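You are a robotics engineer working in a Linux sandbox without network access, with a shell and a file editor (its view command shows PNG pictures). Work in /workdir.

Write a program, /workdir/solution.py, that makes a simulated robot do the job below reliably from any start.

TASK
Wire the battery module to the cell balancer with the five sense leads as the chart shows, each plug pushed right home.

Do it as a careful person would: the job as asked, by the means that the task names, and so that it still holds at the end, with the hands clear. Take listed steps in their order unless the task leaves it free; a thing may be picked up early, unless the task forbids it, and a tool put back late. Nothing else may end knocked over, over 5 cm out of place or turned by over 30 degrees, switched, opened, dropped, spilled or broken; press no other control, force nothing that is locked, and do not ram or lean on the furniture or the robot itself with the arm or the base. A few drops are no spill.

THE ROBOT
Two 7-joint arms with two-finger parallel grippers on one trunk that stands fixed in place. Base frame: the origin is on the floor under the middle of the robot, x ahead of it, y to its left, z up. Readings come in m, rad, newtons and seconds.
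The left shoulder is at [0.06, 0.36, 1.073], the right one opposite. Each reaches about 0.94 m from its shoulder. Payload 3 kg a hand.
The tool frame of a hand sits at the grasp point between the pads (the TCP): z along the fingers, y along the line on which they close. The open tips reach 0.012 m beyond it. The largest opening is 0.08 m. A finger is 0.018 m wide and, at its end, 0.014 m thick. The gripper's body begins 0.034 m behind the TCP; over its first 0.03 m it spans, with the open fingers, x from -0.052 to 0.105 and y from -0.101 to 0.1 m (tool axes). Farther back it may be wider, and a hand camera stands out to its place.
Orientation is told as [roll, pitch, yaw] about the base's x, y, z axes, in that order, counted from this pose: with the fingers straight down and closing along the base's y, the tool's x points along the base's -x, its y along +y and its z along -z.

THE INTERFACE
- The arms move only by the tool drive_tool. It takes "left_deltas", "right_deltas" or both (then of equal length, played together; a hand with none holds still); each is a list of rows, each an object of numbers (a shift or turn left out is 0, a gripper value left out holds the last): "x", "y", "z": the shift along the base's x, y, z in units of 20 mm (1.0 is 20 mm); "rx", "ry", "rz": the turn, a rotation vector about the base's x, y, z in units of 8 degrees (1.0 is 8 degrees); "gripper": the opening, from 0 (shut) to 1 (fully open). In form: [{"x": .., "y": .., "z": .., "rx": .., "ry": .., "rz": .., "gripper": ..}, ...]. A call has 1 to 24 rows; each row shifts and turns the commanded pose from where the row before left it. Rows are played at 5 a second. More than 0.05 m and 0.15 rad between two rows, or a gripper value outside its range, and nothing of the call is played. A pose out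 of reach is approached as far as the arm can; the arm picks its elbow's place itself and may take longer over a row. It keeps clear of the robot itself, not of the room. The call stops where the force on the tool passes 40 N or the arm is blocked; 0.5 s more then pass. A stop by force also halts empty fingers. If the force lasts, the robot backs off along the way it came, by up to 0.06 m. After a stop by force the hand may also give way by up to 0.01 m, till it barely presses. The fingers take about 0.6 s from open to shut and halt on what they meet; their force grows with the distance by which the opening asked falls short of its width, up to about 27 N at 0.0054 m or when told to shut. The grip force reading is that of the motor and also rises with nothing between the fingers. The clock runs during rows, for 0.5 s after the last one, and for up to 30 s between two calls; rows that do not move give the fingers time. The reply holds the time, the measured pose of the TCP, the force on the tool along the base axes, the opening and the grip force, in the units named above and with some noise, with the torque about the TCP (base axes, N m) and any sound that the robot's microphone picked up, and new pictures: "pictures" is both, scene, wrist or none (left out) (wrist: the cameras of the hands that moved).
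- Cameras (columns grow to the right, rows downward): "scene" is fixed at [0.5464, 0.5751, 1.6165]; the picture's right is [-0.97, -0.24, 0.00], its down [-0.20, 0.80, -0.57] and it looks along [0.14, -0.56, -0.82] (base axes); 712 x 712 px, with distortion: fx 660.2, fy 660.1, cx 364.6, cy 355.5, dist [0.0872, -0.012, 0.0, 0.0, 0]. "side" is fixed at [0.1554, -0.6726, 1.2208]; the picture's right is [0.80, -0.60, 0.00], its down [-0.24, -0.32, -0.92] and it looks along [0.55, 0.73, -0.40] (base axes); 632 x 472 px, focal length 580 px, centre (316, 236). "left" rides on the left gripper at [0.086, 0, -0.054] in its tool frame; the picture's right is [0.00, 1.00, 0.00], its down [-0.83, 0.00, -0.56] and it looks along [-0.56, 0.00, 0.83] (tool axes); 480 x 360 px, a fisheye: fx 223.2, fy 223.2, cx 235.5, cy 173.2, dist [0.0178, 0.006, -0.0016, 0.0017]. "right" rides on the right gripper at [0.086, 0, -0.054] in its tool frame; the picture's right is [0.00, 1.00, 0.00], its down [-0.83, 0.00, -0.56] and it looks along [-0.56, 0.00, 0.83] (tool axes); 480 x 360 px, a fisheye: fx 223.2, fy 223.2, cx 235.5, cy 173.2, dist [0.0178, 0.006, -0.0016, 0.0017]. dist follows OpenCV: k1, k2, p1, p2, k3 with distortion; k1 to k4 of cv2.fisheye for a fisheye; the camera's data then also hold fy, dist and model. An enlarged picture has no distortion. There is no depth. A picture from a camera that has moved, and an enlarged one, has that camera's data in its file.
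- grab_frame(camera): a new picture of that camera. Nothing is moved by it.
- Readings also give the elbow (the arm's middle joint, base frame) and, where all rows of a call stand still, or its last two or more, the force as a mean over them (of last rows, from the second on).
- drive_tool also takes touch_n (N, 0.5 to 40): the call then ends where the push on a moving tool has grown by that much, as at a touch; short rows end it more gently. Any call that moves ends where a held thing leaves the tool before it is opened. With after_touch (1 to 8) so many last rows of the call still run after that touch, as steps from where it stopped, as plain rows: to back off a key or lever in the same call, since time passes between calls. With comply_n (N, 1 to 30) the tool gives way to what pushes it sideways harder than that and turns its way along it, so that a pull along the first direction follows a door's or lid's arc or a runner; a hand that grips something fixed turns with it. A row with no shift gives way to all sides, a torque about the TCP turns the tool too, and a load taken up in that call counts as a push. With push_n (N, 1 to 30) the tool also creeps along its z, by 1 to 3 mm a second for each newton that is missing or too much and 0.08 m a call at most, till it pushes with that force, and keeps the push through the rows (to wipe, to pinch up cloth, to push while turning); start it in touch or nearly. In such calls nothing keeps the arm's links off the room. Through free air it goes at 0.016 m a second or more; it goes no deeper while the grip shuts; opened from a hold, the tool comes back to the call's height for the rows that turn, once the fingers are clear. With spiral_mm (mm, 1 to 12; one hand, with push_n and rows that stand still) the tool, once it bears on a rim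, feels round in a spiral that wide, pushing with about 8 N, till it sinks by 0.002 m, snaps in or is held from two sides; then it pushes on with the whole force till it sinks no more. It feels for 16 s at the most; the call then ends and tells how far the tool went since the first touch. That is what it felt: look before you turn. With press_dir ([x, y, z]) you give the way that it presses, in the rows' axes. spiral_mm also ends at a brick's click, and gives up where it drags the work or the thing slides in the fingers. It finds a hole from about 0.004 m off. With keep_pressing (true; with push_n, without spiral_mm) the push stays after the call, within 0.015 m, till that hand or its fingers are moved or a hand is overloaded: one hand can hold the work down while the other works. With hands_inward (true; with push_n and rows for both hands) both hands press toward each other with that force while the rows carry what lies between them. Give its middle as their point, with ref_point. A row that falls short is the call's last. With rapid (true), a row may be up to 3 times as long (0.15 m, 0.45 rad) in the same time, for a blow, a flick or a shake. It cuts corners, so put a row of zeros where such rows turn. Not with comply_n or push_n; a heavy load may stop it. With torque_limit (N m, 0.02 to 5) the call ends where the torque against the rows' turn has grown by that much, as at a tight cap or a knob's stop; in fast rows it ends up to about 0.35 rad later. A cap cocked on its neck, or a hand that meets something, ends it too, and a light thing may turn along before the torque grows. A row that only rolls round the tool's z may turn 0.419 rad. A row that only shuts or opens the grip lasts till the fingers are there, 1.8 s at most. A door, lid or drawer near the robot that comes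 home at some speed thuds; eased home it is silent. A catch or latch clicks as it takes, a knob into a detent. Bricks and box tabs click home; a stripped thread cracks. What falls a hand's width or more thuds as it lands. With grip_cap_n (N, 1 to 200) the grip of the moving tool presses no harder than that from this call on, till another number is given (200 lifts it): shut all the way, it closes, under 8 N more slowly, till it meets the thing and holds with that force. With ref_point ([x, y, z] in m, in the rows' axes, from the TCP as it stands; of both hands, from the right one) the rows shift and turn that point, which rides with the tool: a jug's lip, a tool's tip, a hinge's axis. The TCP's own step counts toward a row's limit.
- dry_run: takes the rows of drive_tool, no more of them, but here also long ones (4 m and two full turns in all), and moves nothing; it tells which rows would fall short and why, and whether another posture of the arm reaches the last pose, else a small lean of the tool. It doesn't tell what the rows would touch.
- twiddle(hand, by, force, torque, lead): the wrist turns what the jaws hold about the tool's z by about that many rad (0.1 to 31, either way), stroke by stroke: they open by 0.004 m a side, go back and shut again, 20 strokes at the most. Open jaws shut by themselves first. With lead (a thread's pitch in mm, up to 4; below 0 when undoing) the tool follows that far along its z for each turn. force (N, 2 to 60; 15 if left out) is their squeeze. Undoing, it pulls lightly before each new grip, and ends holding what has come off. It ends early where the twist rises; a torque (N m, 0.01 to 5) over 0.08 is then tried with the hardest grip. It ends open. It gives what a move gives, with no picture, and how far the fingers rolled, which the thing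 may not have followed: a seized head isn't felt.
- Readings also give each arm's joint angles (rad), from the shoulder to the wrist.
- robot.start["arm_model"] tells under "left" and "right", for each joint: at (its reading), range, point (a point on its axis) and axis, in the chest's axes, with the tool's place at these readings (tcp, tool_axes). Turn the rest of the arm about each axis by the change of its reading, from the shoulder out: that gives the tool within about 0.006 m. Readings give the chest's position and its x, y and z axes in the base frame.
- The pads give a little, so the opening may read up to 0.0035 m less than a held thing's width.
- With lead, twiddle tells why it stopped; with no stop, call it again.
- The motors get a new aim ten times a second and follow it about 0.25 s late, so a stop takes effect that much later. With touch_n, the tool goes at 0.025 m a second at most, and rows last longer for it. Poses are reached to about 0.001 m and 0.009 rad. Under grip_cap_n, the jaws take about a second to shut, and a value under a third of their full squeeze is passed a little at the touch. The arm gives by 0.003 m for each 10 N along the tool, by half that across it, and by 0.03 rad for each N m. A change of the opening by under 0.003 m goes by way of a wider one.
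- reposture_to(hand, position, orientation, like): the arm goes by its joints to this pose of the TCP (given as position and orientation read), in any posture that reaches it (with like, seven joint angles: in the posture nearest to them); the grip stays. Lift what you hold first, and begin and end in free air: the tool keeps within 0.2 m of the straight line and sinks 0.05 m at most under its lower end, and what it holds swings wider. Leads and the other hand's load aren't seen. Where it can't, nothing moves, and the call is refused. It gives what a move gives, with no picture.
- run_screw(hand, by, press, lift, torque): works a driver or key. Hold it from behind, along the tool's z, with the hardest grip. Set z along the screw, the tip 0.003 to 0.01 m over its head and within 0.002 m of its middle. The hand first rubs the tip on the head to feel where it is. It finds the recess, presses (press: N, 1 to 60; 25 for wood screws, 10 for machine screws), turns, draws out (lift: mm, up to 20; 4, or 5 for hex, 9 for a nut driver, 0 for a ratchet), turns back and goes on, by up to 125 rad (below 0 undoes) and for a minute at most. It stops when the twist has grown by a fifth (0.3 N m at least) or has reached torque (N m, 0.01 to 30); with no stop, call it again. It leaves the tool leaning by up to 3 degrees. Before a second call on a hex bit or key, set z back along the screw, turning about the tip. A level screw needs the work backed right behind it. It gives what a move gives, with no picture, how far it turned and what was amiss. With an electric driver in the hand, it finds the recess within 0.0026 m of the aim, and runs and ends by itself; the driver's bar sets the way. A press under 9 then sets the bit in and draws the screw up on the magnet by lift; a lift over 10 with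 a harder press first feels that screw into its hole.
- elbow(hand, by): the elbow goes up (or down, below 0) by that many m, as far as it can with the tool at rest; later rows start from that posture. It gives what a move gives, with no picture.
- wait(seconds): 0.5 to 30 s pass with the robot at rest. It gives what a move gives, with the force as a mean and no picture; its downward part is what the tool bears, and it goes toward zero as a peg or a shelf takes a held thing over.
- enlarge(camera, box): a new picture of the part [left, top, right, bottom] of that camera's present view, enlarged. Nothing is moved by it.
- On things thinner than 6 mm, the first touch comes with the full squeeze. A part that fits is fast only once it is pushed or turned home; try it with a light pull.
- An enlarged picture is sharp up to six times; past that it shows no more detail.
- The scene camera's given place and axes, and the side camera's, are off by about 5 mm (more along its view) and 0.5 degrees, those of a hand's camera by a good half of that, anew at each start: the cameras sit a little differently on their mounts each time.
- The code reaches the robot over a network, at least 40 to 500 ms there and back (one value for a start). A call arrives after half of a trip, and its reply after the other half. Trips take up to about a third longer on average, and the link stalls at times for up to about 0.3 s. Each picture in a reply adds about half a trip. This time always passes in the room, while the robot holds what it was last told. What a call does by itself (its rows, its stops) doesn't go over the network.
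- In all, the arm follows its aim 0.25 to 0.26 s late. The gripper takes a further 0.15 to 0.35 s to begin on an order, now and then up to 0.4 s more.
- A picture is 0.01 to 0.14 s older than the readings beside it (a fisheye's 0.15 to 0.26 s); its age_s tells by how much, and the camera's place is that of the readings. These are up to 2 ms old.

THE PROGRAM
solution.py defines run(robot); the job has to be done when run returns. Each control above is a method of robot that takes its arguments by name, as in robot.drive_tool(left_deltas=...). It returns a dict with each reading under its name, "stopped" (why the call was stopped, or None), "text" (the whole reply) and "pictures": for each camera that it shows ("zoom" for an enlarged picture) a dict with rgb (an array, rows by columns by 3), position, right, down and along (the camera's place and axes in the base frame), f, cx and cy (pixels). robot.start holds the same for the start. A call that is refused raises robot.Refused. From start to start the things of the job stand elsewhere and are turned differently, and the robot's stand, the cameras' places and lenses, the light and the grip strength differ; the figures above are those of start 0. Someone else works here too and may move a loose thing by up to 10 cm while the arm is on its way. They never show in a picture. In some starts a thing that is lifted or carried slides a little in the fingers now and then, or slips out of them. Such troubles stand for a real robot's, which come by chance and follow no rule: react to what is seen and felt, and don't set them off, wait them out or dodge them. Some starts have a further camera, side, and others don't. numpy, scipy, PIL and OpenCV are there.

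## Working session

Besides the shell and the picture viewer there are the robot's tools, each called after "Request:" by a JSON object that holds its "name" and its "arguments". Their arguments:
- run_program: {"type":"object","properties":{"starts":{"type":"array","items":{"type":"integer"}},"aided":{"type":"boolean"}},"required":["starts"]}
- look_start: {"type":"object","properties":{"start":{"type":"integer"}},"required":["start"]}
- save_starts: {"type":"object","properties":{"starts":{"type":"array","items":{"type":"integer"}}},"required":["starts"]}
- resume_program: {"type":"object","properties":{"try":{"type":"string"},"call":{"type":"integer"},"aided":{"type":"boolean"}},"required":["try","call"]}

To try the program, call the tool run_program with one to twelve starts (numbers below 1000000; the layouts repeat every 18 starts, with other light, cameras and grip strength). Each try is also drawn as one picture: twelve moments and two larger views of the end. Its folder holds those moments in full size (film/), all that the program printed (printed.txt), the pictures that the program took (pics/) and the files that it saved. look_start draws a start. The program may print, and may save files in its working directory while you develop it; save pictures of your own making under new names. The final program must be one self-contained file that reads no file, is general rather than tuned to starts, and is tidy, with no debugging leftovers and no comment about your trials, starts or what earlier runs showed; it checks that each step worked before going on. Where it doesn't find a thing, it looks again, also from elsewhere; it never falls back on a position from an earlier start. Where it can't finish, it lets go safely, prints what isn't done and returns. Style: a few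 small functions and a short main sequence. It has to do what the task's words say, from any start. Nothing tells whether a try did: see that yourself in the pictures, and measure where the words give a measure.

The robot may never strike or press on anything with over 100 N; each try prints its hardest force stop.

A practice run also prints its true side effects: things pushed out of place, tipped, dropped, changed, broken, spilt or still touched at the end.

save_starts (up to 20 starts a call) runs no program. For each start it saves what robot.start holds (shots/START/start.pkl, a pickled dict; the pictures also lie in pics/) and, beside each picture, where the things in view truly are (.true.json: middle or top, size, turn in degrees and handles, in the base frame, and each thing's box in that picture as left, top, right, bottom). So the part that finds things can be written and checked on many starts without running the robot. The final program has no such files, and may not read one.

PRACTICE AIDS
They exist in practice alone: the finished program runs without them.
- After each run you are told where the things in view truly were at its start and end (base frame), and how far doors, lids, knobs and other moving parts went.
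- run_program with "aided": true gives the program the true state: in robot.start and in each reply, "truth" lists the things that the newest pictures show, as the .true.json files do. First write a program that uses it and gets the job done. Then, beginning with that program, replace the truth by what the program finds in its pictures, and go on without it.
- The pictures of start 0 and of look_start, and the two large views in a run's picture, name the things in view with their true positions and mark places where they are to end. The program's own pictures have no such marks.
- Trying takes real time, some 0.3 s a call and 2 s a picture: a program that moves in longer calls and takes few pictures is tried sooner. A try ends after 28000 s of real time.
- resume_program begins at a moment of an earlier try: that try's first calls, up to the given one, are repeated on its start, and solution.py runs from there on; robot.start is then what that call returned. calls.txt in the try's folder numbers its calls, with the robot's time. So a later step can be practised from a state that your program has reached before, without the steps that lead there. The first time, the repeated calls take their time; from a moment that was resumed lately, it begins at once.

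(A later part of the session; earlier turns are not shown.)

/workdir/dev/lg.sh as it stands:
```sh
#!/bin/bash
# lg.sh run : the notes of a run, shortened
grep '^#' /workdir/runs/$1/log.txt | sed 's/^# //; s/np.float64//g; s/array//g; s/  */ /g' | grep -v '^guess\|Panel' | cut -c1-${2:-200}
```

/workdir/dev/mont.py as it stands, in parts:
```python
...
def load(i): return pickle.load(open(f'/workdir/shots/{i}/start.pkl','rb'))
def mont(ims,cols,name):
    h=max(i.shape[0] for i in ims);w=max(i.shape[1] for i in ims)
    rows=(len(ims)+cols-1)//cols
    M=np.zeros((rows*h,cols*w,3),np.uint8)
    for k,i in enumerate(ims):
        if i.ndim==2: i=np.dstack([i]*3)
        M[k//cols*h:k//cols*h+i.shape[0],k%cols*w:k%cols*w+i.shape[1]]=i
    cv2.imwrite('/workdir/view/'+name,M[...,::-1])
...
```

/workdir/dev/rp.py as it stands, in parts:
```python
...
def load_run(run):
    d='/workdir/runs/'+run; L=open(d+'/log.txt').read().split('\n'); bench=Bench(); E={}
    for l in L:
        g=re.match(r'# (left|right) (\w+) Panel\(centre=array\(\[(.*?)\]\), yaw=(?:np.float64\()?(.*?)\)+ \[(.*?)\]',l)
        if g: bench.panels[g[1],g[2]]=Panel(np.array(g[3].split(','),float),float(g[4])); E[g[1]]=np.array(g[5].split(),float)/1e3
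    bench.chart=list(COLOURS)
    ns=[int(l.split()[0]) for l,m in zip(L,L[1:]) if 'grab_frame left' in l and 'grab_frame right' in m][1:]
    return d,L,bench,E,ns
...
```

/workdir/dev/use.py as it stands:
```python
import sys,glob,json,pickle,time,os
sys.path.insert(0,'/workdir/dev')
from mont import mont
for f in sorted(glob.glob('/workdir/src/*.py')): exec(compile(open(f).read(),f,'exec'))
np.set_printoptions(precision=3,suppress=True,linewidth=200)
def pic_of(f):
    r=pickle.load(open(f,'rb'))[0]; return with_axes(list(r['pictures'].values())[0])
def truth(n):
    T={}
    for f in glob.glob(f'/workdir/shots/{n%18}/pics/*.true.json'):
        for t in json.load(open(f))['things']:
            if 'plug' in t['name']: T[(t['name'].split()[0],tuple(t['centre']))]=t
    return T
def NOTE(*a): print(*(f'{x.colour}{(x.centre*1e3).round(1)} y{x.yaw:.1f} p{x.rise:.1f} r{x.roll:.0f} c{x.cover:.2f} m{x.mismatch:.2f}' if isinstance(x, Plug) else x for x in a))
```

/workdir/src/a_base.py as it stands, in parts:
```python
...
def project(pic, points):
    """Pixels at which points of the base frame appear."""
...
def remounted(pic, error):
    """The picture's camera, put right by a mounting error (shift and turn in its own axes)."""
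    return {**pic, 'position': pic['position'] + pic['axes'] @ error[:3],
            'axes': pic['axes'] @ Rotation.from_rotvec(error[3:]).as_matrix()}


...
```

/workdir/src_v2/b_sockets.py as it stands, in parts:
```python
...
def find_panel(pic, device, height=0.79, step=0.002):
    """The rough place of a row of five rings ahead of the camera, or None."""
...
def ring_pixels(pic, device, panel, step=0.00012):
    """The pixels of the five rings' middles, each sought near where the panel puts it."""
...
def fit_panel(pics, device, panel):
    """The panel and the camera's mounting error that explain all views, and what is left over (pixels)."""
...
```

Request:
{"name": "run_program", "arguments": {"starts": [92,94,96,84,85,86,87,88,89,98], "aided": true}}

```text
start 92: the program ran to its end; ended at 570 s after 319 calls; force stops 0; side effects: none; picture: runs/015_start92/film.png
truly, at the start (base frame, m): black sense lead middle [0.643, 0.287, 0.742]; black plug middle [0.626, 0.555, 0.747], turned 175.0 degrees; black plug middle [0.666, 0.017, 0.747], turned -176.0 degrees; white sense lead middle [0.65, 0.328, 0.743]; white plug middle [0.681, 0.597, 0.747], turned 170.0 degrees; white plug middle [0.593, 0.064, 0.749], turned 162.0 degrees; yellow sense lead middle [0.741, 0.315, 0.742]; yellow plug middle [0.77, 0.585, 0.747], turned 174.0 degrees; yellow plug middle [0.712, 0.045, 0.747], turned 174.0 degrees; blue sense lead middle [0.592, 0.229, 0.742]; blue plug middle [0.597, 0.5, 0.747], turned -179.0 degrees; blue plug middle [0.601, -0.041, 0.747], turned 176.0 degrees; red sense lead middle [0.697, 0.216, 0.742]; red plug middle [0.708, 0.487, 0.747], turned 178.0 degrees; red plug middle [0.686, -0.056, 0.747], turned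 178.0 degrees; wiring chart middle [1.062, 0.119, 0.902], turned -109.0 degrees
truly, at the end (base frame, m): black sense lead middle [0.661, 0.27, 0.757]; black plug middle [0.76, 0.455, 0.79], turned 90.0 degrees; black plug middle [0.76, 0.155, 0.79], turned -90.0 degrees; white sense lead middle [0.639, 0.272, 0.759]; white plug middle [0.76, 0.415, 0.79], turned 90.0 degrees; white plug middle [0.76, 0.115, 0.79], turned -90.0 degrees; yellow sense lead middle [0.646, 0.208, 0.759]; yellow plug middle [0.76, 0.375, 0.79], turned 90.0 degrees; yellow plug middle [0.76, 0.075, 0.79], turned -90.0 degrees; blue sense lead middle [0.646, 0.186, 0.762]; blue plug middle [0.76, 0.335, 0.79], turned 90.0 degrees; blue plug middle [0.76, 0.035, 0.79], turned -90.0 degrees; red sense lead middle [0.654, 0.173, 0.759]; red plug middle [0.76, 0.295, 0.79], turned 90.0 degrees; red plug middle [0.76, -0.005, 0.79], turned 111.0 degrees
All five leads are plugged in.
14 steps 0 failed

start 94: the program ran to its end; ended at 732 s after 375 calls; force stops 1, the hardest at 40 N; side effects: none; picture: runs/015_start94/film.png
truly, at the start (base frame, m): black sense lead middle [0.76, 0.265, 0.742]; black plug middle [0.772, 0.537, 0.747], turned 177.0 degrees; black plug middle [0.747, -0.006, 0.747], turned 177.0 degrees; white sense lead middle [0.628, 0.211, 0.742]; white plug middle [0.622, 0.483, 0.747], turned -179.0 degrees; white plug middle [0.635, -0.061, 0.747], turned -179.0 degrees; yellow sense lead middle [0.723, 0.188, 0.742]; yellow plug middle [0.726, 0.458, 0.747], turned -179.0 degrees; yellow plug middle [0.722, -0.082, 0.747], turned 176.0 degrees; blue sense lead middle [0.704, 0.001, 0.744]; blue plug middle [0.746, 0.266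, 0.747], turned -178.0 degrees; blue plug middle [0.655, -0.265, 0.747], turned 171.0 degrees; red sense lead middle [0.696, 0.032, 0.742]; red plug middle [0.699, 0.3, 0.747], turned -178.0 degrees; red plug middle [0.701, -0.236, 0.747], turned 179.0 degrees
truly, at the end (base frame, m): black sense lead middle [0.655, 0.228, 0.757]; black plug middle [0.76, 0.355, 0.79], turned 90.0 degrees; black plug middle [0.76, 0.055, 0.79], turned 78.0 degrees; white sense lead middle [0.64, 0.166, 0.759]; white plug middle [0.76, 0.315, 0.79], turned 90.0 degrees; white plug middle [0.76, 0.015, 0.79], turned -90.0 degrees; yellow sense lead middle [0.662, 0.143, 0.757]; yellow plug middle [0.76, 0.275, 0.79], turned 90.0 degrees; yellow plug middle [0.76, -0.025, 0.79], turned -90.0 degrees; blue sense lead middle [0.664, 0.044, 0.76]; blue plug middle [0.76, 0.235, 0.79], turned 90.0 degrees; blue plug middle [0.76, -0.065, 0.79], turned -90.0 degrees; red sense lead middle [0.661, 0.035, 0.785]; red plug middle [0.76, 0.194, 0.79], turned 91.0 degrees; red plug middle [0.76, -0.105, 0.79], turned -91.0 degrees
All five leads are plugged in.
16 steps 1 failed

start 96: the program ran to its end; ended at 607 s after 331 calls; force stops 0; side effects: none; picture: runs/015_start96/film.png
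truly, at the start (base frame, m): black sense lead middle [0.731, 0.115, 0.742]; black plug middle [0.74, 0.387, 0.747], turned 178.0 degrees; black plug middle [0.722, -0.157, 0.747], turned 178.0 degrees; white sense lead middle [0.622, 0.258, 0.742]; white plug middle [0.644, 0.529, 0.747], turned 175.0 degrees; white plug middle [0.599, -0.013, 0.747], turned 175.0 degrees; yellow sense lead middle [0.711, 0.231, 0.742]; yellow plug middle [0.709, 0.503, 0.747], turned -180.0 degrees; yellow plug middle [0.713, -0.04, 0.747], turned -180.0 degrees; blue sense lead middle [0.57, 0.068, 0.742]; blue plug middle [0.569, 0.34, 0.747], turned -180.0 degrees; blue plug middle [0.571, -0.204, 0.747], turned -180.0 degrees; red sense lead middle [0.662, 0.017, 0.742]; red plug middle [0.695, 0.287, 0.747], turned 173.0 degrees; red plug middle [0.63, -0.253, 0.747], turned 173.0 degrees
truly, at the end (base frame, m): black sense lead middle [0.646, 0.229, 0.76]; black plug middle [0.76, 0.405, 0.79], turned 90.0 degrees; black plug middle [0.76, 0.105, 0.79], turned -90.0 degrees; white sense lead middle [0.642, 0.235, 0.76]; white plug middle [0.76, 0.365, 0.79], turned 90.0 degrees; white plug middle [0.76, 0.065, 0.79], turned -90.0 degrees; yellow sense lead middle [0.642, 0.182, 0.758]; yellow plug middle [0.76, 0.325, 0.79], turned 90.0 degrees; yellow plug middle [0.76, 0.025, 0.79], turned -90.0 degrees; blue sense lead middle [0.642, 0.117, 0.759]; blue plug middle [0.76, 0.285, 0.79], turned 90.0 degrees; blue plug middle [0.76, -0.015, 0.79], turned -90.0 degrees; red sense lead middle [0.647, 0.089, 0.758]; red plug middle [0.76, 0.245, 0.79], turned 90.0 degrees; red plug middle [0.76, -0.055, 0.79], turned -90.0 degrees
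All five leads are plugged in.
16 steps 1 failed

start 84: the program ran to its end; ended at 618 s after 313 calls; force stops 0; side effects: none; picture: runs/015_start84/film.png
truly, at the start (base frame, m): black sense lead middle [0.642, 0.247, 0.742]; black plug middle [0.645, 0.519, 0.747], turned 179.0 degrees; black plug middle [0.638, -0.025, 0.747], turned 179.0 degrees; white sense lead middle [0.578, 0.148, 0.742]; white plug middle [0.583, 0.419, 0.747], turned 179.0 degrees; white plug middle [0.57, -0.123, 0.747], turned 180.0 degrees; yellow sense lead middle [0.714, 0.227, 0.742]; yellow plug middle [0.686, 0.498, 0.747], turned -174.0 degrees; yellow plug middle [0.741, -0.043, 0.747], turned -174.0 degrees; blue sense lead middle [0.58, 0.05, 0.743]; blue plug middle [0.563, 0.318, 0.747], turned 172.0 degrees; blue plug middle [0.582, -0.216, 0.747], turned 165.0 degrees; red sense lead middle [0.685, 0.128, 0.743]; red plug middle [0.607, 0.387, 0.747], turned -151.0 degrees; red plug middle [0.736, -0.139, 0.747], turned -170.0 degrees
truly, at the end (base frame, m): black sense lead middle [0.644, 0.251, 0.758]; black plug middle [0.76, 0.405, 0.79], turned 90.0 degrees; black plug middle [0.76, 0.105, 0.79], turned -90.0 degrees; white sense lead middle [0.639, 0.223, 0.761]; white plug middle [0.76, 0.365, 0.79], turned 90.0 degrees; white plug middle [0.76, 0.065, 0.79], turned -90.0 degrees; yellow sense lead middle [0.645, 0.197, 0.759]; yellow plug middle [0.76, 0.325, 0.79], turned 90.0 degrees; yellow plug middle [0.76, 0.025, 0.79], turned -80.0 degrees; blue sense lead middle [0.649, 0.116, 0.776]; blue plug middle [0.76, 0.285, 0.79], turned 91.0 degrees; blue plug middle [0.758, -0.015, 0.79], turned -90.0 degrees; red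 sense lead middle [0.645, 0.098, 0.758]; red plug middle [0.76, 0.245, 0.79], turned 90.0 degrees; red plug middle [0.76, -0.055, 0.79], turned -90.0 degrees
All five leads are plugged in.
15 steps 2 failed

start 85: the program ran to its end; ended at 757 s after 374 calls; force stops 1, the hardest at 40 N; side effects: none; picture: runs/015_start85/film.png
truly, at the start (base frame, m): black sense lead middle [0.674, 0.227, 0.742]; black plug middle [0.689, 0.499, 0.747], turned 177.0 degrees; black plug middle [0.659, -0.045, 0.747], turned 177.0 degrees; white sense lead middle [0.605, 0.235, 0.742]; white plug middle [0.606, 0.507, 0.747], turned 180.0 degrees; white plug middle [0.603, -0.037, 0.747], turned 180.0 degrees; yellow sense lead middle [0.76, 0.225, 0.742]; yellow plug middle [0.771, 0.497, 0.747], turned 178.0 degrees; yellow plug middle [0.75, -0.046, 0.747], turned 177.0 degrees; blue sense lead middle [0.746, 0.01, 0.743]; blue plug middle [0.734, 0.281, 0.747], turned -169.0 degrees; blue plug middle [0.757, -0.262, 0.747], turned -177.0 degrees; red sense lead middle [0.736, 0.145, 0.742]; red plug middle [0.754, 0.416, 0.747], turned 178.0 degrees; red plug middle [0.713, -0.126, 0.747], turned 176.0 degrees
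truly, at the end (base frame, m): black sense lead middle [0.642, 0.198, 0.758]; black plug middle [0.76, 0.355, 0.79], turned 90.0 degrees; black plug middle [0.76, 0.055, 0.79], turned -90.0 degrees; white sense lead middle [0.637, 0.172, 0.761]; white plug middle [0.76, 0.315, 0.79], turned 90.0 degrees; white plug middle [0.76, 0.015, 0.79], turned -90.0 degrees; yellow sense lead middle [0.644, 0.146, 0.762]; yellow plug middle [0.76, 0.275, 0.79], turned 90.0 degrees; yellow plug middle [0.76, -0.025, 0.79], turned 90.0 degrees; blue sense lead middle [0.64, 0.068, 0.764]; blue plug middle [0.76, 0.235, 0.79], turned -128.0 degrees; blue plug middle [0.76, -0.065, 0.79], turned -95.0 degrees; red sense lead middle [0.648, 0.072, 0.76]; red plug middle [0.76, 0.195, 0.79], turned 90.0 degrees; red plug middle [0.76, -0.105, 0.79], turned -90.0 degrees
All five leads are plugged in.
16 steps 1 failed

start 86: the program ran to its end; ended at 580 s after 274 calls; force stops 0; side effects: none; picture: runs/015_start86/film.png
truly, at the start (base frame, m): black sense lead middle [0.699, 0.123, 0.743]; black plug middle [0.762, 0.387, 0.747], turned 168.0 degrees; black plug middle [0.652, -0.144, 0.747], turned 173.0 degrees; white sense lead middle [0.574, 0.109, 0.742]; white plug middle [0.579, 0.381, 0.747], turned 179.0 degrees; white plug middle [0.568, -0.163, 0.747], turned 179.0 degrees; yellow sense lead middle [0.721, 0.13, 0.742]; yellow plug middle [0.701, 0.401, 0.747], turned -175.0 degrees; yellow plug middle [0.745, -0.141, 0.747], turned -175.0 degrees; blue sense lead middle [0.609, 0.039, 0.742]; blue plug middle [0.618, 0.311, 0.747], turned 178.0 degrees; blue plug middle [0.599, -0.233, 0.747], turned 178.0 degrees; red sense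 lead middle [0.692, 0.004, 0.743]; red plug middle [0.687, 0.274, 0.747], turned -178.0 degrees; red plug middle [0.702, -0.266, 0.747], turned -179.0 degrees
truly, at the end (base frame, m): black sense lead middle [0.659, 0.126, 0.759]; black plug middle [0.76, 0.305, 0.79], turned 90.0 degrees; black plug middle [0.76, 0.005, 0.79], turned -90.0 degrees; white sense lead middle [0.637, 0.117, 0.761]; white plug middle [0.76, 0.265, 0.79], turned 90.0 degrees; white plug middle [0.76, -0.035, 0.79], turned -90.0 degrees; yellow sense lead middle [0.657, 0.1, 0.758]; yellow plug middle [0.76, 0.225, 0.79], turned 90.0 degrees; yellow plug middle [0.76, -0.075, 0.79], turned -58.0 degrees; blue sense lead middle [0.647, 0.055, 0.761]; blue plug middle [0.76, 0.185, 0.79], turned 90.0 degrees; blue plug middle [0.76, -0.115, 0.79], turned -90.0 degrees; red sense lead middle [0.678, 0.001, 0.769]; red plug middle [0.76, 0.145, 0.79], turned 90.0 degrees; red plug middle [0.759, -0.155, 0.79], turned -90.0 degrees
All five leads are plugged in.
14 steps 1 failed

start 87: the program ran to its end; ended at 919 s after 471 calls; force stops 8, the hardest at 46 N; side effects: none; picture: runs/015_start87/film.png
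truly, at the start (base frame, m): black sense lead middle [0.76, 0.233, 0.742]; black plug middle [0.782, 0.504, 0.747], turned 174.0 degrees; black plug middle [0.741, -0.038, 0.747], turned 176.0 degrees; white sense lead middle [0.575, 0.092, 0.742]; white plug middle [0.564, 0.364, 0.747], turned -178.0 degrees; white plug middle [0.587, -0.179, 0.747], turned -178.0 degrees; yellow sense lead middle [0.723, 0.114, 0.742]; yellow plug middle [0.727, 0.386, 0.747], turned 179.0 degrees; yellow plug middle [0.719, -0.158, 0.747], turned 179.0 degrees; blue sense lead middle [0.639, 0.175, 0.742]; blue plug middle [0.605, 0.444, 0.747], turned -173.0 degrees; blue plug middle [0.672, -0.095, 0.747], turned -173.0 degrees; red sense lead middle [0.7, 0.04, 0.742]; red plug middle [0.699, 0.312, 0.747], turned -180.0 degrees; red plug middle [0.702, -0.232, 0.747], turned -180.0 degrees; wiring chart middle [1.008, -0.158, 0.902], turned -89.0 degrees
truly, at the end (base frame, m): black sense lead middle [0.629, 0.235, 0.75]; black plug middle [0.652, 0.483, 0.746], turned 143.0 degrees; black plug middle [0.76, 0.055, 0.79], turned -90.0 degrees; white sense lead middle [0.638, 0.162, 0.76]; white plug middle [0.76, 0.315, 0.79], turned 90.0 degrees; white plug middle [0.76, 0.015, 0.79], turned -90.0 degrees; yellow sense lead middle [0.653, 0.133, 0.757]; yellow plug middle [0.76, 0.275, 0.79], turned 90.0 degrees; yellow plug middle [0.76, -0.025, 0.79], turned -90.0 degrees; blue sense lead middle [0.656, 0.122, 0.762]; blue plug middle [0.76, 0.235, 0.79], turned 90.0 degrees; blue plug middle [0.76, -0.065, 0.79], turned -100.0 degrees; red sense lead middle [0.647, 0.02, 0.757]; red plug middle [0.76, 0.195, 0.79], turned 90.0 degrees; red plug middle [0.76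, -0.105, 0.79], turned -90.0 degrees
Not plugged right home: B0
24 steps 9 failed

start 88: the program ran to its end; ended at 468 s after 255 calls; force stops 0; side effects: none; picture: runs/015_start88/film.png
truly, at the start (base frame, m): black sense lead middle [0.651, -0.017, 0.742]; black plug middle [0.648, 0.255, 0.747], turned -179.0 degrees; black plug middle [0.653, -0.289, 0.747], turned -180.0 degrees; white sense lead middle [0.575, 0.094, 0.742]; white plug middle [0.588, 0.365, 0.747], turned 177.0 degrees; white plug middle [0.562, -0.178, 0.747], turned 177.0 degrees; yellow sense lead middle [0.702, 0.094, 0.742]; yellow plug middle [0.692, 0.365, 0.747], turned -177.0 degrees; yellow plug middle [0.715, -0.177, 0.747], turned -178.0 degrees; blue sense lead middle [0.625, 0.081, 0.742]; blue plug middle [0.641, 0.352, 0.747], turned 177.0 degrees; blue plug middle [0.609, -0.191, 0.747], turned 177.0 degrees; red sense lead middle [0.681, 0.012, 0.743]; red plug middle [0.709, 0.276, 0.747], turned -179.0 degrees; red plug middle [0.692, -0.254, 0.747], turned 176.0 degrees
truly, at the end (base frame, m): black sense lead middle [0.661, 0.061, 0.762]; black plug middle [0.76, 0.254, 0.79], turned 53.0 degrees; black plug middle [0.76, -0.045, 0.79], turned -90.0 degrees; white sense lead middle [0.636, 0.061, 0.763]; white plug middle [0.76, 0.215, 0.79], turned 90.0 degrees; white plug middle [0.76, -0.085, 0.79], turned -91.0 degrees; yellow sense lead middle [0.638, 0.032, 0.761]; yellow plug middle [0.76, 0.175, 0.79], turned 90.0 degrees; yellow plug middle [0.76, -0.125, 0.79], turned -90.0 degrees; blue sense lead middle [0.64, 0.005, 0.763]; blue plug middle [0.76, 0.135, 0.79], turned 90.0 degrees; blue plug middle [0.76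, -0.165, 0.79], turned 137.0 degrees; red sense lead middle [0.644, -0.03, 0.763]; red plug middle [0.76, 0.095, 0.79], turned 90.0 degrees; red plug middle [0.76, -0.205, 0.79], turned -130.0 degrees
All five leads are plugged in.
13 steps 0 failed

start 89: the program ran to its end; ended at 551 s after 296 calls; force stops 0; side effects: none; picture: runs/015_start89/film.png
truly, at the start (base frame, m): black sense lead middle [0.645, 0.266, 0.742]; black plug middle [0.635, 0.538, 0.747], turned -178.0 degrees; black plug middle [0.655, -0.006, 0.747], turned -178.0 degrees; white sense lead middle [0.576, 0.313, 0.742]; white plug middle [0.586, 0.585, 0.747], turned 178.0 degrees; white plug middle [0.566, 0.041, 0.747], turned 178.0 degrees; yellow sense lead middle [0.714, 0.271, 0.742]; yellow plug middle [0.706, 0.543, 0.747], turned -174.0 degrees; yellow plug middle [0.722, 0.0, 0.747], turned -178.0 degrees; blue sense lead middle [0.676, 0.116, 0.742]; blue plug middle [0.669, 0.388, 0.747], turned -179.0 degrees; blue plug middle [0.683, -0.155, 0.747], turned -179.0 degrees; red sense lead middle [0.73, 0.14, 0.744]; red plug middle [0.648, 0.396, 0.748], turned -155.0 degrees; red plug middle [0.771, -0.128, 0.747], turned -172.0 degrees
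truly, at the end (base frame, m): black sense lead middle [0.664, 0.27, 0.756]; black plug middle [0.76, 0.455, 0.79], turned 90.0 degrees; black plug middle [0.76, 0.155, 0.79], turned -90.0 degrees; white sense lead middle [0.637, 0.266, 0.76]; white plug middle [0.76, 0.415, 0.79], turned 90.0 degrees; white plug middle [0.76, 0.115, 0.79], turned -90.0 degrees; yellow sense lead middle [0.644, 0.238, 0.759]; yellow plug middle [0.76, 0.375, 0.79], turned 90.0 degrees; yellow plug middle [0.76, 0.075, 0.79], turned -90.0 degrees; blue sense lead middle [0.656, 0.174, 0.758]; blue plug middle [0.76, 0.335, 0.79], turned 90.0 degrees; blue plug middle [0.76, 0.035, 0.79], turned -90.0 degrees; red sense lead middle [0.651, 0.139, 0.758]; red plug middle [0.76, 0.295, 0.79], turned 90.0 degrees; red plug middle [0.76, -0.005, 0.79], turned -90.0 degrees
All five leads are plugged in.
14 steps 0 failed

start 98: the program ran to its end; ended at 655 s after 336 calls; force stops 0; side effects: none; picture: runs/015_start98/film.png
truly, at the start (base frame, m): black sense lead middle [0.71, 0.349, 0.743]; black plug middle [0.754, 0.617, 0.747], turned 170.0 degrees; black plug middle [0.663, 0.081, 0.747], turned 171.0 degrees; white sense lead middle [0.613, 0.298, 0.742]; white plug middle [0.642, 0.568, 0.747], turned 174.0 degrees; white plug middle [0.585, 0.028, 0.747], turned 174.0 degrees; yellow sense lead middle [0.751, 0.266, 0.742]; yellow plug middle [0.777, 0.537, 0.747], turned 172.0 degrees; yellow plug middle [0.727, -0.004, 0.747], turned 175.0 degrees; blue sense lead middle [0.623, 0.23, 0.743]; blue plug middle [0.602, 0.5, 0.747], turned -177.0 degrees; blue plug middle [0.642, -0.041, 0.747], turned -176.0 degrees; red sense lead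 middle [0.692, 0.216, 0.742]; red plug middle [0.697, 0.484, 0.747], turned 178.0 degrees; red plug middle [0.688, -0.052, 0.747], turned 179.0 degrees
truly, at the end (base frame, m): black sense lead middle [0.649, 0.329, 0.757]; black plug middle [0.76, 0.455, 0.79], turned 90.0 degrees; black plug middle [0.76, 0.155, 0.79], turned -90.0 degrees; white sense lead middle [0.646, 0.283, 0.76]; white plug middle [0.76, 0.415, 0.79], turned 90.0 degrees; white plug middle [0.76, 0.115, 0.79], turned -90.0 degrees; yellow sense lead middle [0.648, 0.2, 0.76]; yellow plug middle [0.76, 0.375, 0.79], turned 90.0 degrees; yellow plug middle [0.76, 0.075, 0.79], turned -90.0 degrees; blue sense lead middle [0.648, 0.207, 0.759]; blue plug middle [0.76, 0.335, 0.79], turned 90.0 degrees; blue plug middle [0.76, 0.035, 0.79], turned -90.0 degrees; red sense lead middle [0.652, 0.174, 0.761]; red plug middle [0.76, 0.295, 0.79], turned 90.0 degrees; red plug middle [0.76, -0.005, 0.79], turned 174.0 degrees
All five leads are plugged in.
16 steps 1 failed
```

```bash
cd /workdir && dev/lg.sh 015_start84 220 | tr -d "'" | grep -v '^fit\|^true' | tail -42; grep -n "STEP ('balancer', 3)" runs/015_start84/log.txt
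```

```text
ends m0(129,110,90)0 b0(134,-129,-90)0 m1(190,52,87)0 b1(201,-187,-90)0 b2(126,6,-79)0 m3(211,30,82)0 b3(189,-198,-105)0 b4(146,-106,-89)0
STEP (balancer, 2) plug_in right (0, 18.0, -0.005)
TROUBLE the plug is not in the fingers as it should be
ends m0(129,110,90)0 b0(135,-129,-89)0 m1(190,52,87)0 b1(201,-187,-90)0 b2(133,-1,8)c m3(210,30,82)0 b3(189,-198,-105)0 b4(146,-106,-89)0
STEP (module, 3) plug_in left (0, 18.0, -0.005)
held seen [-0. 0. -0.4] -1.0 true [(([-0.2, -0.4, -1.1]), (0.1))]
depth [ 0.5287 0.2533 0.6679 0.0467 -1.8785] True
ends m0(129,111,89)0 b0(135,-128,-90)0 m1(190,53,87)0 b1(201,-187,-90)0 b2(129,-1,4)28 b3(189,-144,-86)0 b4(147,-106,-89)0
STEP (module, 0) plug_in left (0, 18.0, -0.005)
held seen [0. 0. 0.] -0.0 true [(([-0.3, 0.4, -0.6]), (3.0))]
depth [ 1.189 0.8532 -0.1171 -0.5497 -2.4149] True
ends b0(135,-128,-93)0 m1(190,52,87)0 b1(201,-187,-89)0 b2(117,-13,-14)28 b3(189,-144,-86)0 b4(147,-106,-89)0
STEP (module, 1) plug_in left (0, 18.0, -0.005)
held seen [ 0. -0. -0.9] -1.4 true [(([ 0.1, 0.1, -1.2]), (-1.1))]
depth [ 0.5152 0.4538 -0.5882 -0.0893 -1.4415] True
ends b0(135,-127,-94)0 b1(202,-163,-88)0 b2(115,-17,-15)15 b3(189,-144,-86)0 b4(147,-106,-89)0
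STEP (balancer, 4) plug_in right (0, 18.0, -0.005)
held seen [ 0. -0. -0.8] 1.0 true [(([-0.5, -0.1, -0.8]), (1.9))]
depth [-0.0552 -0.1423 0.5887 -0.0072 -1.346 ] True
ends b1(203,-159,-89)0 b2(115,-18,-15)c b3(189,-145,-85)0
STEP (balancer, 1) plug_in right (0, 18.0, -0.005)
held seen [ 0. -0. 1.2] -1.9 true [(([0.7, 0.6, 0.5]), (0.3))]
depth [-1.6642 0.3565 1.6428 -0.144 -2.2018] True
ends b0(134,-126,89)ch/0.06 b2(114,-18,-15)15 b3(189,-144,-85)0
STEP (balancer, 0) shift right (28, 18.0, -0.005)
TROUBLE a lead lies over the plug
ends b0(133,-130,-88)0/0.25 b2(115,-18,-15)15 b3(189,-144,-85)0
STEP (balancer, 3) plug_in right (0, 18.0, -0.005)
held seen [-0. 0. 1.7] -0.5 true [(([ 1.4, -0.1, 1.1]), (1.1))]
depth [-2.0181 0.6569 1.5123 -0.7081 -2.0891] True
ends b0(134,-129,-93)ch/0.26 b2(117,-21,-16)28/0.05
STEP (balancer, 2) plug_in right (28, 18.0, -0.005)
held seen [0. 0. 2.1] -6.2 true [(([0.5, 0. , 1.1]), (-5.0))]
depth [-1.6482 -0.7464 1.5672 1.706 -1.8018] True
ends b0(135,-130,-91)ch/0.23
STEP (balancer, 0) shift right (-15, -32, 0.011)
ends b0(180,-112,-99)0
STEP (balancer, 0) plug_in left (0, 18.0, -0.005)
held seen [-0. 0. -0.9] -2.4 true [(([-1.5, -0.2, -0.7]), (-0.2))]
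depth [ 1.7384 0.5952 -0.2278 0.693 -2.1656] True
gaps module {0: -0.5, 1: 0.2, 2: 0.4, 3: 0.4, 4: 0.3}
gaps balancer {0: 0.4, 1: 1.7, 2: 1.4, 3: 2.3, 4: 0.2}
309:# STEP ('balancer', 3) plug_in right (0, 18.0, -0.005)
```

```bash
cd /workdir && dev/lg.sh 015_start87 230 | tr -d "'" | grep -v '^fit\|^true\|^ends' | grep -A6 'STEP (module, 0) plug\|TROUBLE' | grep -v '^--' | cut -c1-200 | head -70
```

```text
TROUBLE the plug is not in the fingers as it should be
STEP (balancer, 2) shift right (0, -20, 0.004)
STEP (module, 2) shift left (28, -42, 0.011)
TROUBLE the plug is not in the fingers as it should be
STEP (module, 0) haul left (0, 0, 0.004)
haul [([ 0.5518, 0.0728, 1.2117, 70. , 0. ]), ([ 0.5518, 0.2228, 1.2117, 70. , 0. ])] [0.6714 0.0381 0.7476]
STEP (balancer, 0) shift left (15, -42, 0.011)
TROUBLE a lead lies over the plug
STEP (module, 4) shift left (28, -32, 0.004)
STEP (module, 2) shift left (232, 26, 0.004)
TROUBLE the plug is not in the fingers as it should be
STEP (balancer, 0) shift left (52, 18, -0.004)
STEP (module, 4) plug_in left (0, 18.0, -0.005)
held seen [-0. 0. 5.4] -12.4 true [(([ 4.3, 0.4, -5.6]), (2.0))]
depth [-12.6956 3.2813 2.3036 0.0514 -0.3266] False
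held seen [-0. -0. 0.1] -37.7 true [(([ -1.2, 0. , -10.9]), (-24.4))]
depth [17.9137 3.2262 16.7102 0.7763 -7.8943] False
TROUBLE the plug is not in the fingers as it should be
STEP (balancer, 4) haul right (0, 18.0, -0.005)
haul [([ 0.5518, 0.1146, 1.2061, -70. , 0. ]), ([ 0.5518, -0.0254, 1.2061, -70. , 0. ])] [0.6709 0.1597 0.7531]
STEP (module, 3) plug_in left (0, 18.0, -0.005)
held seen [-0. 0. 4.7] -15.8 true [(([ 1.3, 0.2, -5. ]), (0.9))]
depth [-1.1772 3.487 0.3285 0.3993 -6.0037] True
STEP (balancer, 3) plug_in right (0, 18.0, -0.005)
STEP (module, 0) plug_in left (0, 18.0, -0.005)
held seen [-0. 0. 3.2] -22.9 true [(([ 0.1, -0. , -7.3]), (-1.8))]
depth [ 6.1202 -0.4919 -4.1088 0.7558 -3.3029] False
depth2 [ 6.9202 0.1081 -3.0088 0.2862 -8.4675] False
held seen [0. 0. 0.9] -33.9 true [(([-12.4, -0.2, -13.3]), (-59.9))]
depth [ 4.2051 0.5323 0.9121 0.5176 -0.2736] False
depth2 [ 4.2051 -1.7677 -1.6879 0.8471 -2.5082] False
TROUBLE the plug did not go home
STEP (module, 4) plug_in left (15, 18.0, -0.005)
held seen [ 0. -0. 5.7] -11.0 true [(([ 0.7, 0.5, -2.4]), (-2.8))]
depth [ 0.8094 2.7812 0.3242 0.8265 -3.5965] True
STEP (module, 0) plug_in left (15, 18.0, -0.005)
TROUBLE the plug is not in the fingers as it should be
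STEP (module, 0) plug_in left (-15, 18.0, -0.005)
TROUBLE the plug is not in the fingers as it should be
STEP (module, 0) plug_in left (28, 18.0, -0.005)
held seen [-0. 0. 5.] -14.3 true [(([ 5.2, 0. , -5.1]), (-0.1))]
depth [-10.8294 3.5998 -0.8549 0.2981 -2.6806] False
held seen [0. 0. 4.7] -15.8 true [(([ 4.3, -0.5, -5.7]), (-1.0))]
depth [-11.3765 3.3005 -3.7715 0.5038 -2.394 ] False
TROUBLE the plug did not go home
gaps module {1: -2.0, 2: -1.3, 3: -2.2, 4: -2.3}
gaps balancer {0: 0.1, 1: 0.7, 2: 0.5, 3: 0.2, 4: 0.2}
```

```bash
cd /workdir && grep -h 'Panel' runs/01[345]*/log.txt | sed 's/np.float64//g; s/Panel(centre=array//; s/  */ /g' | awk '{print}' | sed -E 's/([0-9]\.[0-9]{4})[0-9]+/\1/g' | sort -k1,1 | awk '{print $NF, $0}' | sort -g | tail -8; grep -n 'Panel' runs/015_start87/log.txt; head -30 runs/015_start87/log.txt | cut -c1-150; grep -n 'gaps' -B12 runs/015_start84/log.txt | grep -i 'enlarge\|gaps'
```

```text
0.1053 # right balancer ([ 0.7716, -0.0254, 0.7906]), yaw=(0.2019)) [-1.9228 0.3513 -3.1988 0.5513 4.3323 2.9667] 0.1053
0.1089 # right balancer ([0.7739, 0.0251, 0.7898]), yaw=(-0.2219)) [-2.9203 1.1421 0.249 -2.9005 0.8928 6.5541] 0.1089
0.1257 # left balancer ([0.7726, 0.0739, 0.7911]), yaw=(-0.8200)) [ 3.9921 -2.9513 2.989 -5.7542 -9.3669 10.3226] 0.1257
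0.1281 # left balancer ([0.7726, 0.0745, 0.7903]), yaw=(-0.4248)) [ 0.7319 -2.1627 -1.5698 -3.4849 -3.9617 0.0359] 0.1281
0.1314 # right balancer ([ 0.7717, -0.025 , 0.7901]), yaw=(-0.0037)) [ 5.2725 0.863 7.5071 -2.9065 0.8825 -1.3019] 0.1314
0.1319 # right balancer ([ 0.7737, -0.0236, 0.7897]), yaw=(0.3085)) [ 0.4835 0.1069 4.8244 -2.6079 4.0098 1.6312] 0.1319
0.1442 # left balancer ([0.7727, 0.024 , 0.7906]), yaw=(-0.0411)) [ 2.3274 1.2109 4.0923 -4.6663 -1.678 7.7842] 0.1442
0.1695 # left module ([0.773 , 0.2713, 0.796 ]), yaw=(-0.8591)) [ 0.0051 5.2804 -6.2344 6.168 -2.8451 13.4911] 0.1695
17:# left module Panel(centre=array([0.773 , 0.2713, 0.796 ]), yaw=np.float64(-0.8591214109580105)) [ 0.0051  5.2804 -6.2344  6.168  -2.8451 13.4911] 0.16956880629726356
18:# right balancer Panel(centre=array([ 0.7738, -0.0245,  0.7905]), yaw=np.float64(-0.053784322719246054)) [-0.306  -0.5159 -2.852   1.9194  2.9706  1.8796] 0.04664373370357566
1 1.8 drive l 6 [0.59, 0.3201, 0.9304] [0.0, -9.7, 0.1] F [0.1, 0.0, -0.2] w 0.022 q [0.0, 0.1, 0.0, 2.4, -0.0, 0.5, 0.1]
1 1.8 drive r 6 [0.5902, -0.0808, 0.9292] [0.0, -9.9, -0.1] F [-1.0, -0.8, 0.1] w 0.0214 q [0.4, 0.3, 0.1, 2.1, -0.2, 0.6, 0.6]
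2 grab_frame left None
3 grab_frame right None
4 4.7 drive l 7 [0.6734, 0.3413, 0.8863] [-0.1, -18.3, -34.9] F [0.2, 0.4, 0.4] w 0.022 q [-0.3, 0.4, 0.3, 2.2, 0.2, 0.3, -0.8]
4 4.7 drive r 7 [0.6738, -0.0957, 0.8856] [0.2, -17.8, 34.8] F [-0.6, -0.2, -0.2] w 0.0214 q [0.1, 0.5, 0.3, 2.0, -0.1, 0.4, -0.1]
5 enlarge left [161, 159, 327, 248]
6 enlarge right [148, 167, 302, 243]
7 7.5 drive l 10 [0.6729, 0.2373, 0.8863] [-0.1, -18.1, 25.1] F [0.3, 0.4, 0.8] w 0.022 q [0.6, 0.4, -0.4, 2.1, -0.1, 0.4, 0.8]
7 7.5 drive r 10 [0.6737, 0.0112, 0.8847] [0.0, -18.2, -24.9] F [0.0, -0.1, 0.2] w 0.0214 q [0.8, 0.7, -0.2, 1.7, -0.2, 0.7, 1.2]
8 enlarge left [130, 161, 306, 234]
9 enlarge right [157, 158, 342, 239]
10 9.5 drive l 6 [0.6817, 0.3027, 0.9797] [-0.1, 3.1, -0.3] F [-0.2, -0.6, -0.6] w 0.022 q [0.3, 0.4, -0.2, 1.8, 0.1, 1.0, 0.0]
10 9.5 drive r 6 [0.6833, -0.056, 0.9804] [0.1, 3.0, -0.2] F [0.0, -0.2, 0.6] w 0.0214 q [0.4, 0.6, 0.0, 1.5, 0.0, 1.1, 0.4]
11 enlarge left [140, 170, 290, 210]
12 enlarge right [181, 169, 330, 209]
# left module Panel(centre=array([0.773 , 0.2713, 0.796 ]), yaw=np.float64(-0.8591214109580105)) [ 0.0051  5.2804 -6.2344  6.168  -2.8451 13.4911] 0.1
# right balancer Panel(centre=array([ 0.7738, -0.0245,  0.7905]), yaw=np.float64(-0.053784322719246054)) [-0.306  -0.5159 -2.852   1.9194  2.9706  1.8
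13 12.8 drive r 7 [0.6131, -0.0549, 1.0902] [0.2, -34.8, -0.2] F [-0.7, -1.2, 0.6] w 0.0214 q [0.6, 0.0, -0.1, 2.1, -0.6, 0.5, 1.0]
14 enlarge right [126, 59, 366, 299]
15 14.7 drive l 5 [0.5923, 0.372, 0.9349] [0.0, -10.1, 0.0] F [0.6, -0.2, -0.1] w 0.022 q [0.3, 0.1, -0.3, 2.4, 0.1, 0.5, -0.1]
16 16.5 drive r 6 [0.5928, -0.1252, 0.9305] [0.2, -10.1, 0.1] F [0.5, 0.3, -0.4] w 0.0214 q [0.5, 0.2, -0.1, 2.2, -0.1, 0.5, 0.5]
17 grab_frame left None
18 grab_frame right None
# ends m0(-9,146,82)ch b0(31,-91,-95)Xh m1(208,49,91)0 b1(185,-193,-87)0 m2(46,108,87)ch b2(53,-131,-90)ch m3(166,208,96)0 b3(100,-28,-83)28 m4(75,115
# STEP ('module', 4) shift left (232, 18, 0.004)
19 24.0 drive l 8 [0.6569, 0.2615, 0.8723] [-0.1, -10.1, -39.0] F [-0.4, 0.1, 0.6] w 0.0501 q [0.2, 0.4, -0.0, 2.1, 0.2, 0.5, -0.7]
20 enlarge left [237, 55, 370, 187]
21 25.9 drive l 6 [0.6938, 0.3091, 0.8418] [0.0, -17.7, -39.1] F [0.0, 0.0, 0.8] w 0.0501 q [0.0, 0.5, 0.1, 2.1, 0.4, 0.3, -1.0]
22 enlarge left [152, 46, 318, 212]
410-305 enlarge left [115, 12, 209, 230]
416:# gaps module {0: -0.5, 1: 0.2, 2: 0.4, 3: 0.4, 4: 0.3}
418-307 enlarge right [252, 9, 360, 239]
424:# gaps balancer {0: 0.4, 1: 1.7, 2: 1.4, 3: 2.3, 4: 0.2}
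```

```bash
cd /workdir/dev && cat > t27.py <<'EOF'
from use import *
run=sys.argv[1]; d='/workdir/runs/'+run; dev=sys.argv[2]; ns=[int(n) for n in sys.argv[3:]]
P0=find_panel(pic_of(f'{d}/p{ns[0]:03d}.pkl'),dev); print(P0)
pics=[pic_of(f'{d}/p{n:03d}.pkl') for n in ns[1:]]
P,E,m=fit_panel(pics,dev,P0); print(P,E*1e3,m)
ims=[]
for pic in pics:
    pc=remounted(pic,E); im=np.ascontiguousarray(pic['rgb']).copy()
    uv=ring_pixels(pc,dev,P); print((project(pc,P.sockets)-uv).round(2).tolist())
    for u in uv: cv2.circle(im,tuple(np.int32(u)),2,(255,0,0),-1)
    for u in ring_pixels(pic,dev,P0): cv2.circle(im,tuple(np.int32(u)),2,(0,255,0),-1)
    ims.append(cv2.resize(im,None,fx=1.5,fy=1.5))
mont(ims,2,'a.png')
EOF
python3 t27.py 015_start87 module 2 5 8 11; cat mont.py
```

```text
Panel(centre=array([0.774, 0.272, 0.79 ]), yaw=0)
Panel(centre=array([0.773, 0.271, 0.796]), yaw=np.float64(-0.8591214109580105)) [ 0.005  5.28  -6.234  6.168 -2.845 13.491] 0.16956880629726356
[[-1.34, 0.17], [-0.3, -0.17], [0.23, -0.08], [0.41, -0.14], [0.18, -0.06]]
[[0.0, 0.0], [0.46, 0.11], [0.52, 0.12], [0.29, 0.07], [-0.41, 0.18]]
[[0.08, 0.3], [0.27, 0.15], [-0.02, 0.15], [-0.27, 0.0], [-0.98, -0.15]]
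import pickle,sys,numpy as np,cv2
def load(i): return pickle.load(open(f'/workdir/shots/{i}/start.pkl','rb'))
def mont(ims,cols,name):
    h=max(i.shape[0] for i in ims);w=max(i.shape[1] for i in ims)
    rows=(len(ims)+cols-1)//cols
    M=np.zeros((rows*h,cols*w,3),np.uint8)
    for k,i in enumerate(ims):
        if i.ndim==2: i=np.dstack([i]*3)
        M[k//cols*h:k//cols*h+i.shape[0],k%cols*w:k%cols*w+i.shape[1]]=i
    cv2.imwrite('/workdir/view/'+name,M[...,::-1])
if __name__=='__main__':
    for g in range(3):
        mont([load(i)['pictures']['scene']['rgb'] for i in range(g*6,g*6+6)],3,f'sc{g}.png')
    for i in range(18):
        s=load(i);print(i,list(s['pictures']),s['left_position'],s['right_position'],s['chest position'],s['pictures']['scene']['position'],s['pictures']['scene']['rgb'].shape,s['pictures']['left']['rgb'].shape,s['pictures']['left']['f'],s['pictures']['left'].get('model'))
```

View /workdir/view/a.png

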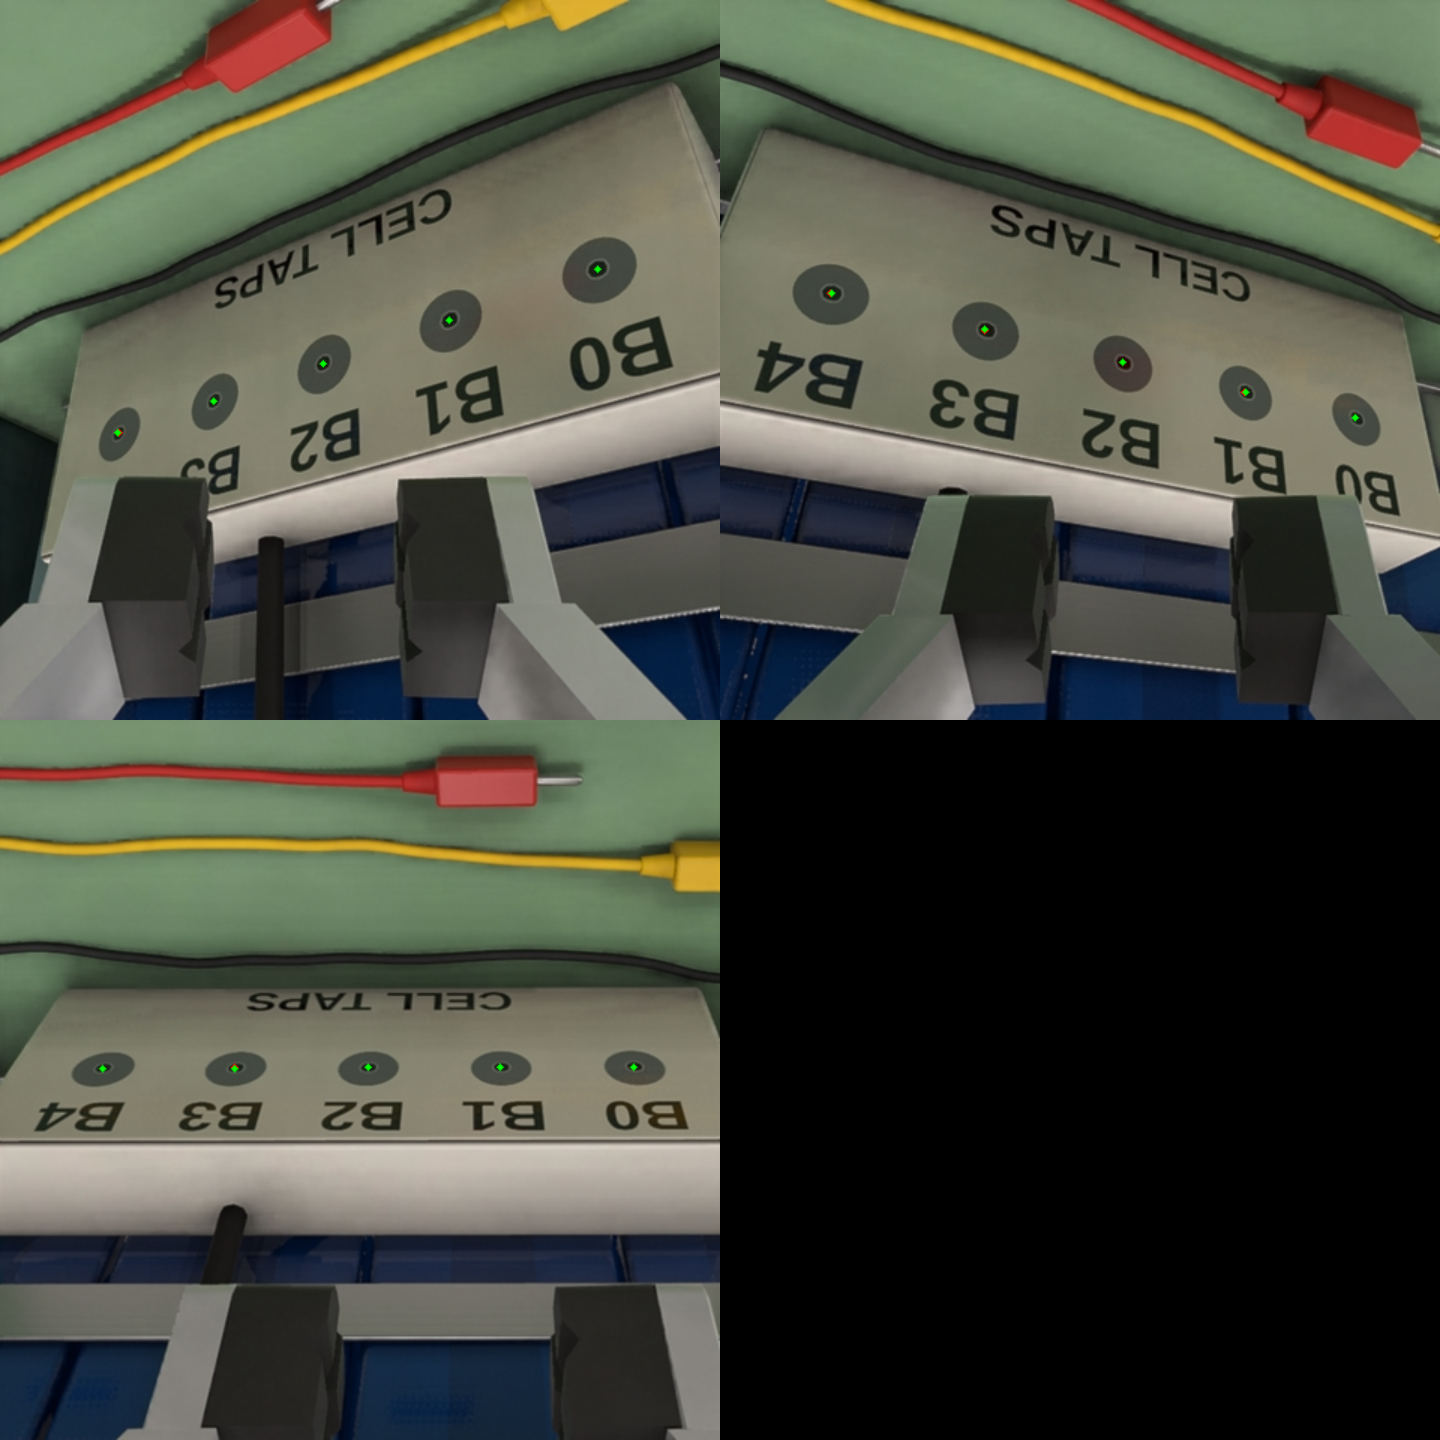

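```bash
cd /workdir/dev && cat > t28.py <<'EOF'
from use import *
import re
YM=pickle.load(open('ym.pkl','rb')); R=[]
for f in sorted(glob.glob('/workdir/runs/0*/log.txt')):
    n=int(f.split('start')[1].split('/')[0])
    for l in open(f):
        g=re.match(r'# (left|right) (\w+) Panel\(centre=array\(\[(.*?)\]\), yaw=(?:np.float64\()?(.*?)\)+ \[(.*?)\] (\S+)',l)
        if g:
            c=np.array(g[3].split(','),float); t=[.773,YM[n%18]-0.3*(g[2]=='balancer'),.79]
            R.append((f.split('/')[3],g[1][0]+g[2][0],(c-t)*1e3,float(g[4]),np.array(g[5].split(),float),float(g[6])))
A=np.array([r[2] for r in R]); print(len(R),A.mean(0),A.std(0),np.array([r[4] for r in R]).std(0))
for r in sorted(R,key=lambda r:-np.linalg.norm(r[2]))[:14]: print(r[0],r[1],r[2].round(1),round(r[3],2),r[4].round(1),round(r[5],3))
print(np.percentile([r[5] for r in R],[10,50,90]))
EOF
python3 t28.py; python3 - <<'EOF'
import pickle
for n in (5,8,11):
    r,l=pickle.load(open(f'/workdir/runs/015_start87/p{n:03d}.pkl','rb')); p=r['pictures']['zoom']; print({k:v for k,v in p.items() if k!='rgb'}); print(r['text'][:600]); print(l['left_position'],l['left_orientation'],l['time_s'])
EOF
```

```text
77 [ 0.117 -0.245  0.297] [0.817 0.904 1.081] [2.046 1.749 3.08  3.626 4.23  4.284]
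015_start87 lm [ 0.  -3.7  6. ] -0.86 [ 0.   5.3 -6.2  6.2 -2.8 13.5] 0.17
014_start72 rb [-2.  -0.9 -1.8] -0.32 [ 0.1 -0.7 -2.  -9.9 -3.   4.7] 0.09
015_start94 lm [ 0.1 -1.  -2.4] -0.19 [ 0.  -2.1 -0.2  6.2 -2.4  3.7] 0.075
015_start88 rb [-0.8  1.2  2. ] 0.19 [ 0.6 -0.1 -3.  -2.8  3.  -5.7] 0.057
010_start52 rb [-0.7 -1.6 -1.7] -0.26 [-1.9 -0.8 -2.  -9.6 -7.8  7. ] 0.094
013_start58 rb [ 2.3 -0.5  0. ] -0.22 [-1.  -1.8 -1.2  0.8 -0.4 -0.2] 0.068
014_start81 rb [-1.1 -1.8 -0.9] 0.16 [ 1.5 -0.3 -0.4  1.2  0.5  1. ] 0.048
015_start89 rb [-0.9  2.   0.5] 0.01 [-0.1  0.2 -4.5 -2.8  2.5 -6.9] 0.066
014_start77 rb [ 1.5  1.5 -0.7] -0.02 [ 2.2 -0.2 -2.3 -6.3 -2.3  2.5] 0.063
011_start48 rb [ 1.5 -0.4 -1.4] -0.11 [  2.9  -1.3   6.5   1.  -11.5   2.1] 0.089
012_start55 rb [-0.9 -0.8 -1.7] -0.2 [  5.   -3.2   1.1   1.2 -10.7   5.4] 0.083
011_start52 rb [-0.9 -1.7 -0.8] -0.25 [-2.4  1.1 -3.2 -5.2 -7.   5.5] 0.073
013_start54 rb [ 1.4 -1.1  1. ] 0.04 [ 2.4  2.3 -0.1 -4.  -2.   3.8] 0.049
014_start72 lm [ 0.4 -1.1  1.6] -0.18 [ 0.5 -1.9 -3.5 -0.2 -2.3 -1.8] 0.073
[0.026 0.051 0.109]
{'position': array([0.5924, 0.3977, 0.9113]), 'right': array([ 0.572 ,  0.8203, -0.0027]), 'down': array([ 0.4997, -0.3457,  0.7942]), 'along': array([ 0.6506, -0.4556, -0.6075]), 'f': 592.7, 'cx': 212.9, 'cy': 150.7, 'age_s': 0.225}
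2.66 times; it has an f, cx and cy of its own
[0.6734, 0.3413, 0.8863] [-0.002, -0.319, -0.609] 4.7
{'position': array([0.5836, 0.1948, 0.9116]), 'right': array([-0.4259,  0.9047, -0.0028]), 'down': array([0.5528, 0.2627, 0.7908]), 'along': array([ 0.7162,  0.3353, -0.612 ]), 'f': 560.7, 'cx': 292.5, 'cy': 171.9, 'age_s': 0.232}
2.51 times; it has an f, cx and cy of its own
[0.6729, 0.2373, 0.8863] [-0.002, -0.316, 0.438] 7.5
{'position': array([0.5983, 0.3029, 1.0392]), 'right': array([ 0.0028,  1.    , -0.0035]), 'down': array([ 8.562e-01, -6.000e-04,  5.166e-01]), 'along': array([ 0.5166, -0.0044, -0.8562]), 'f': 676.7, 'cx': 309.9, 'cy': 185.2, 'age_s': 0.24}
3.03 times; it has an f, cx and cy of its own
[0.6817, 0.3027, 0.9797] [-0.002, 0.054, -0.005] 9.5
```

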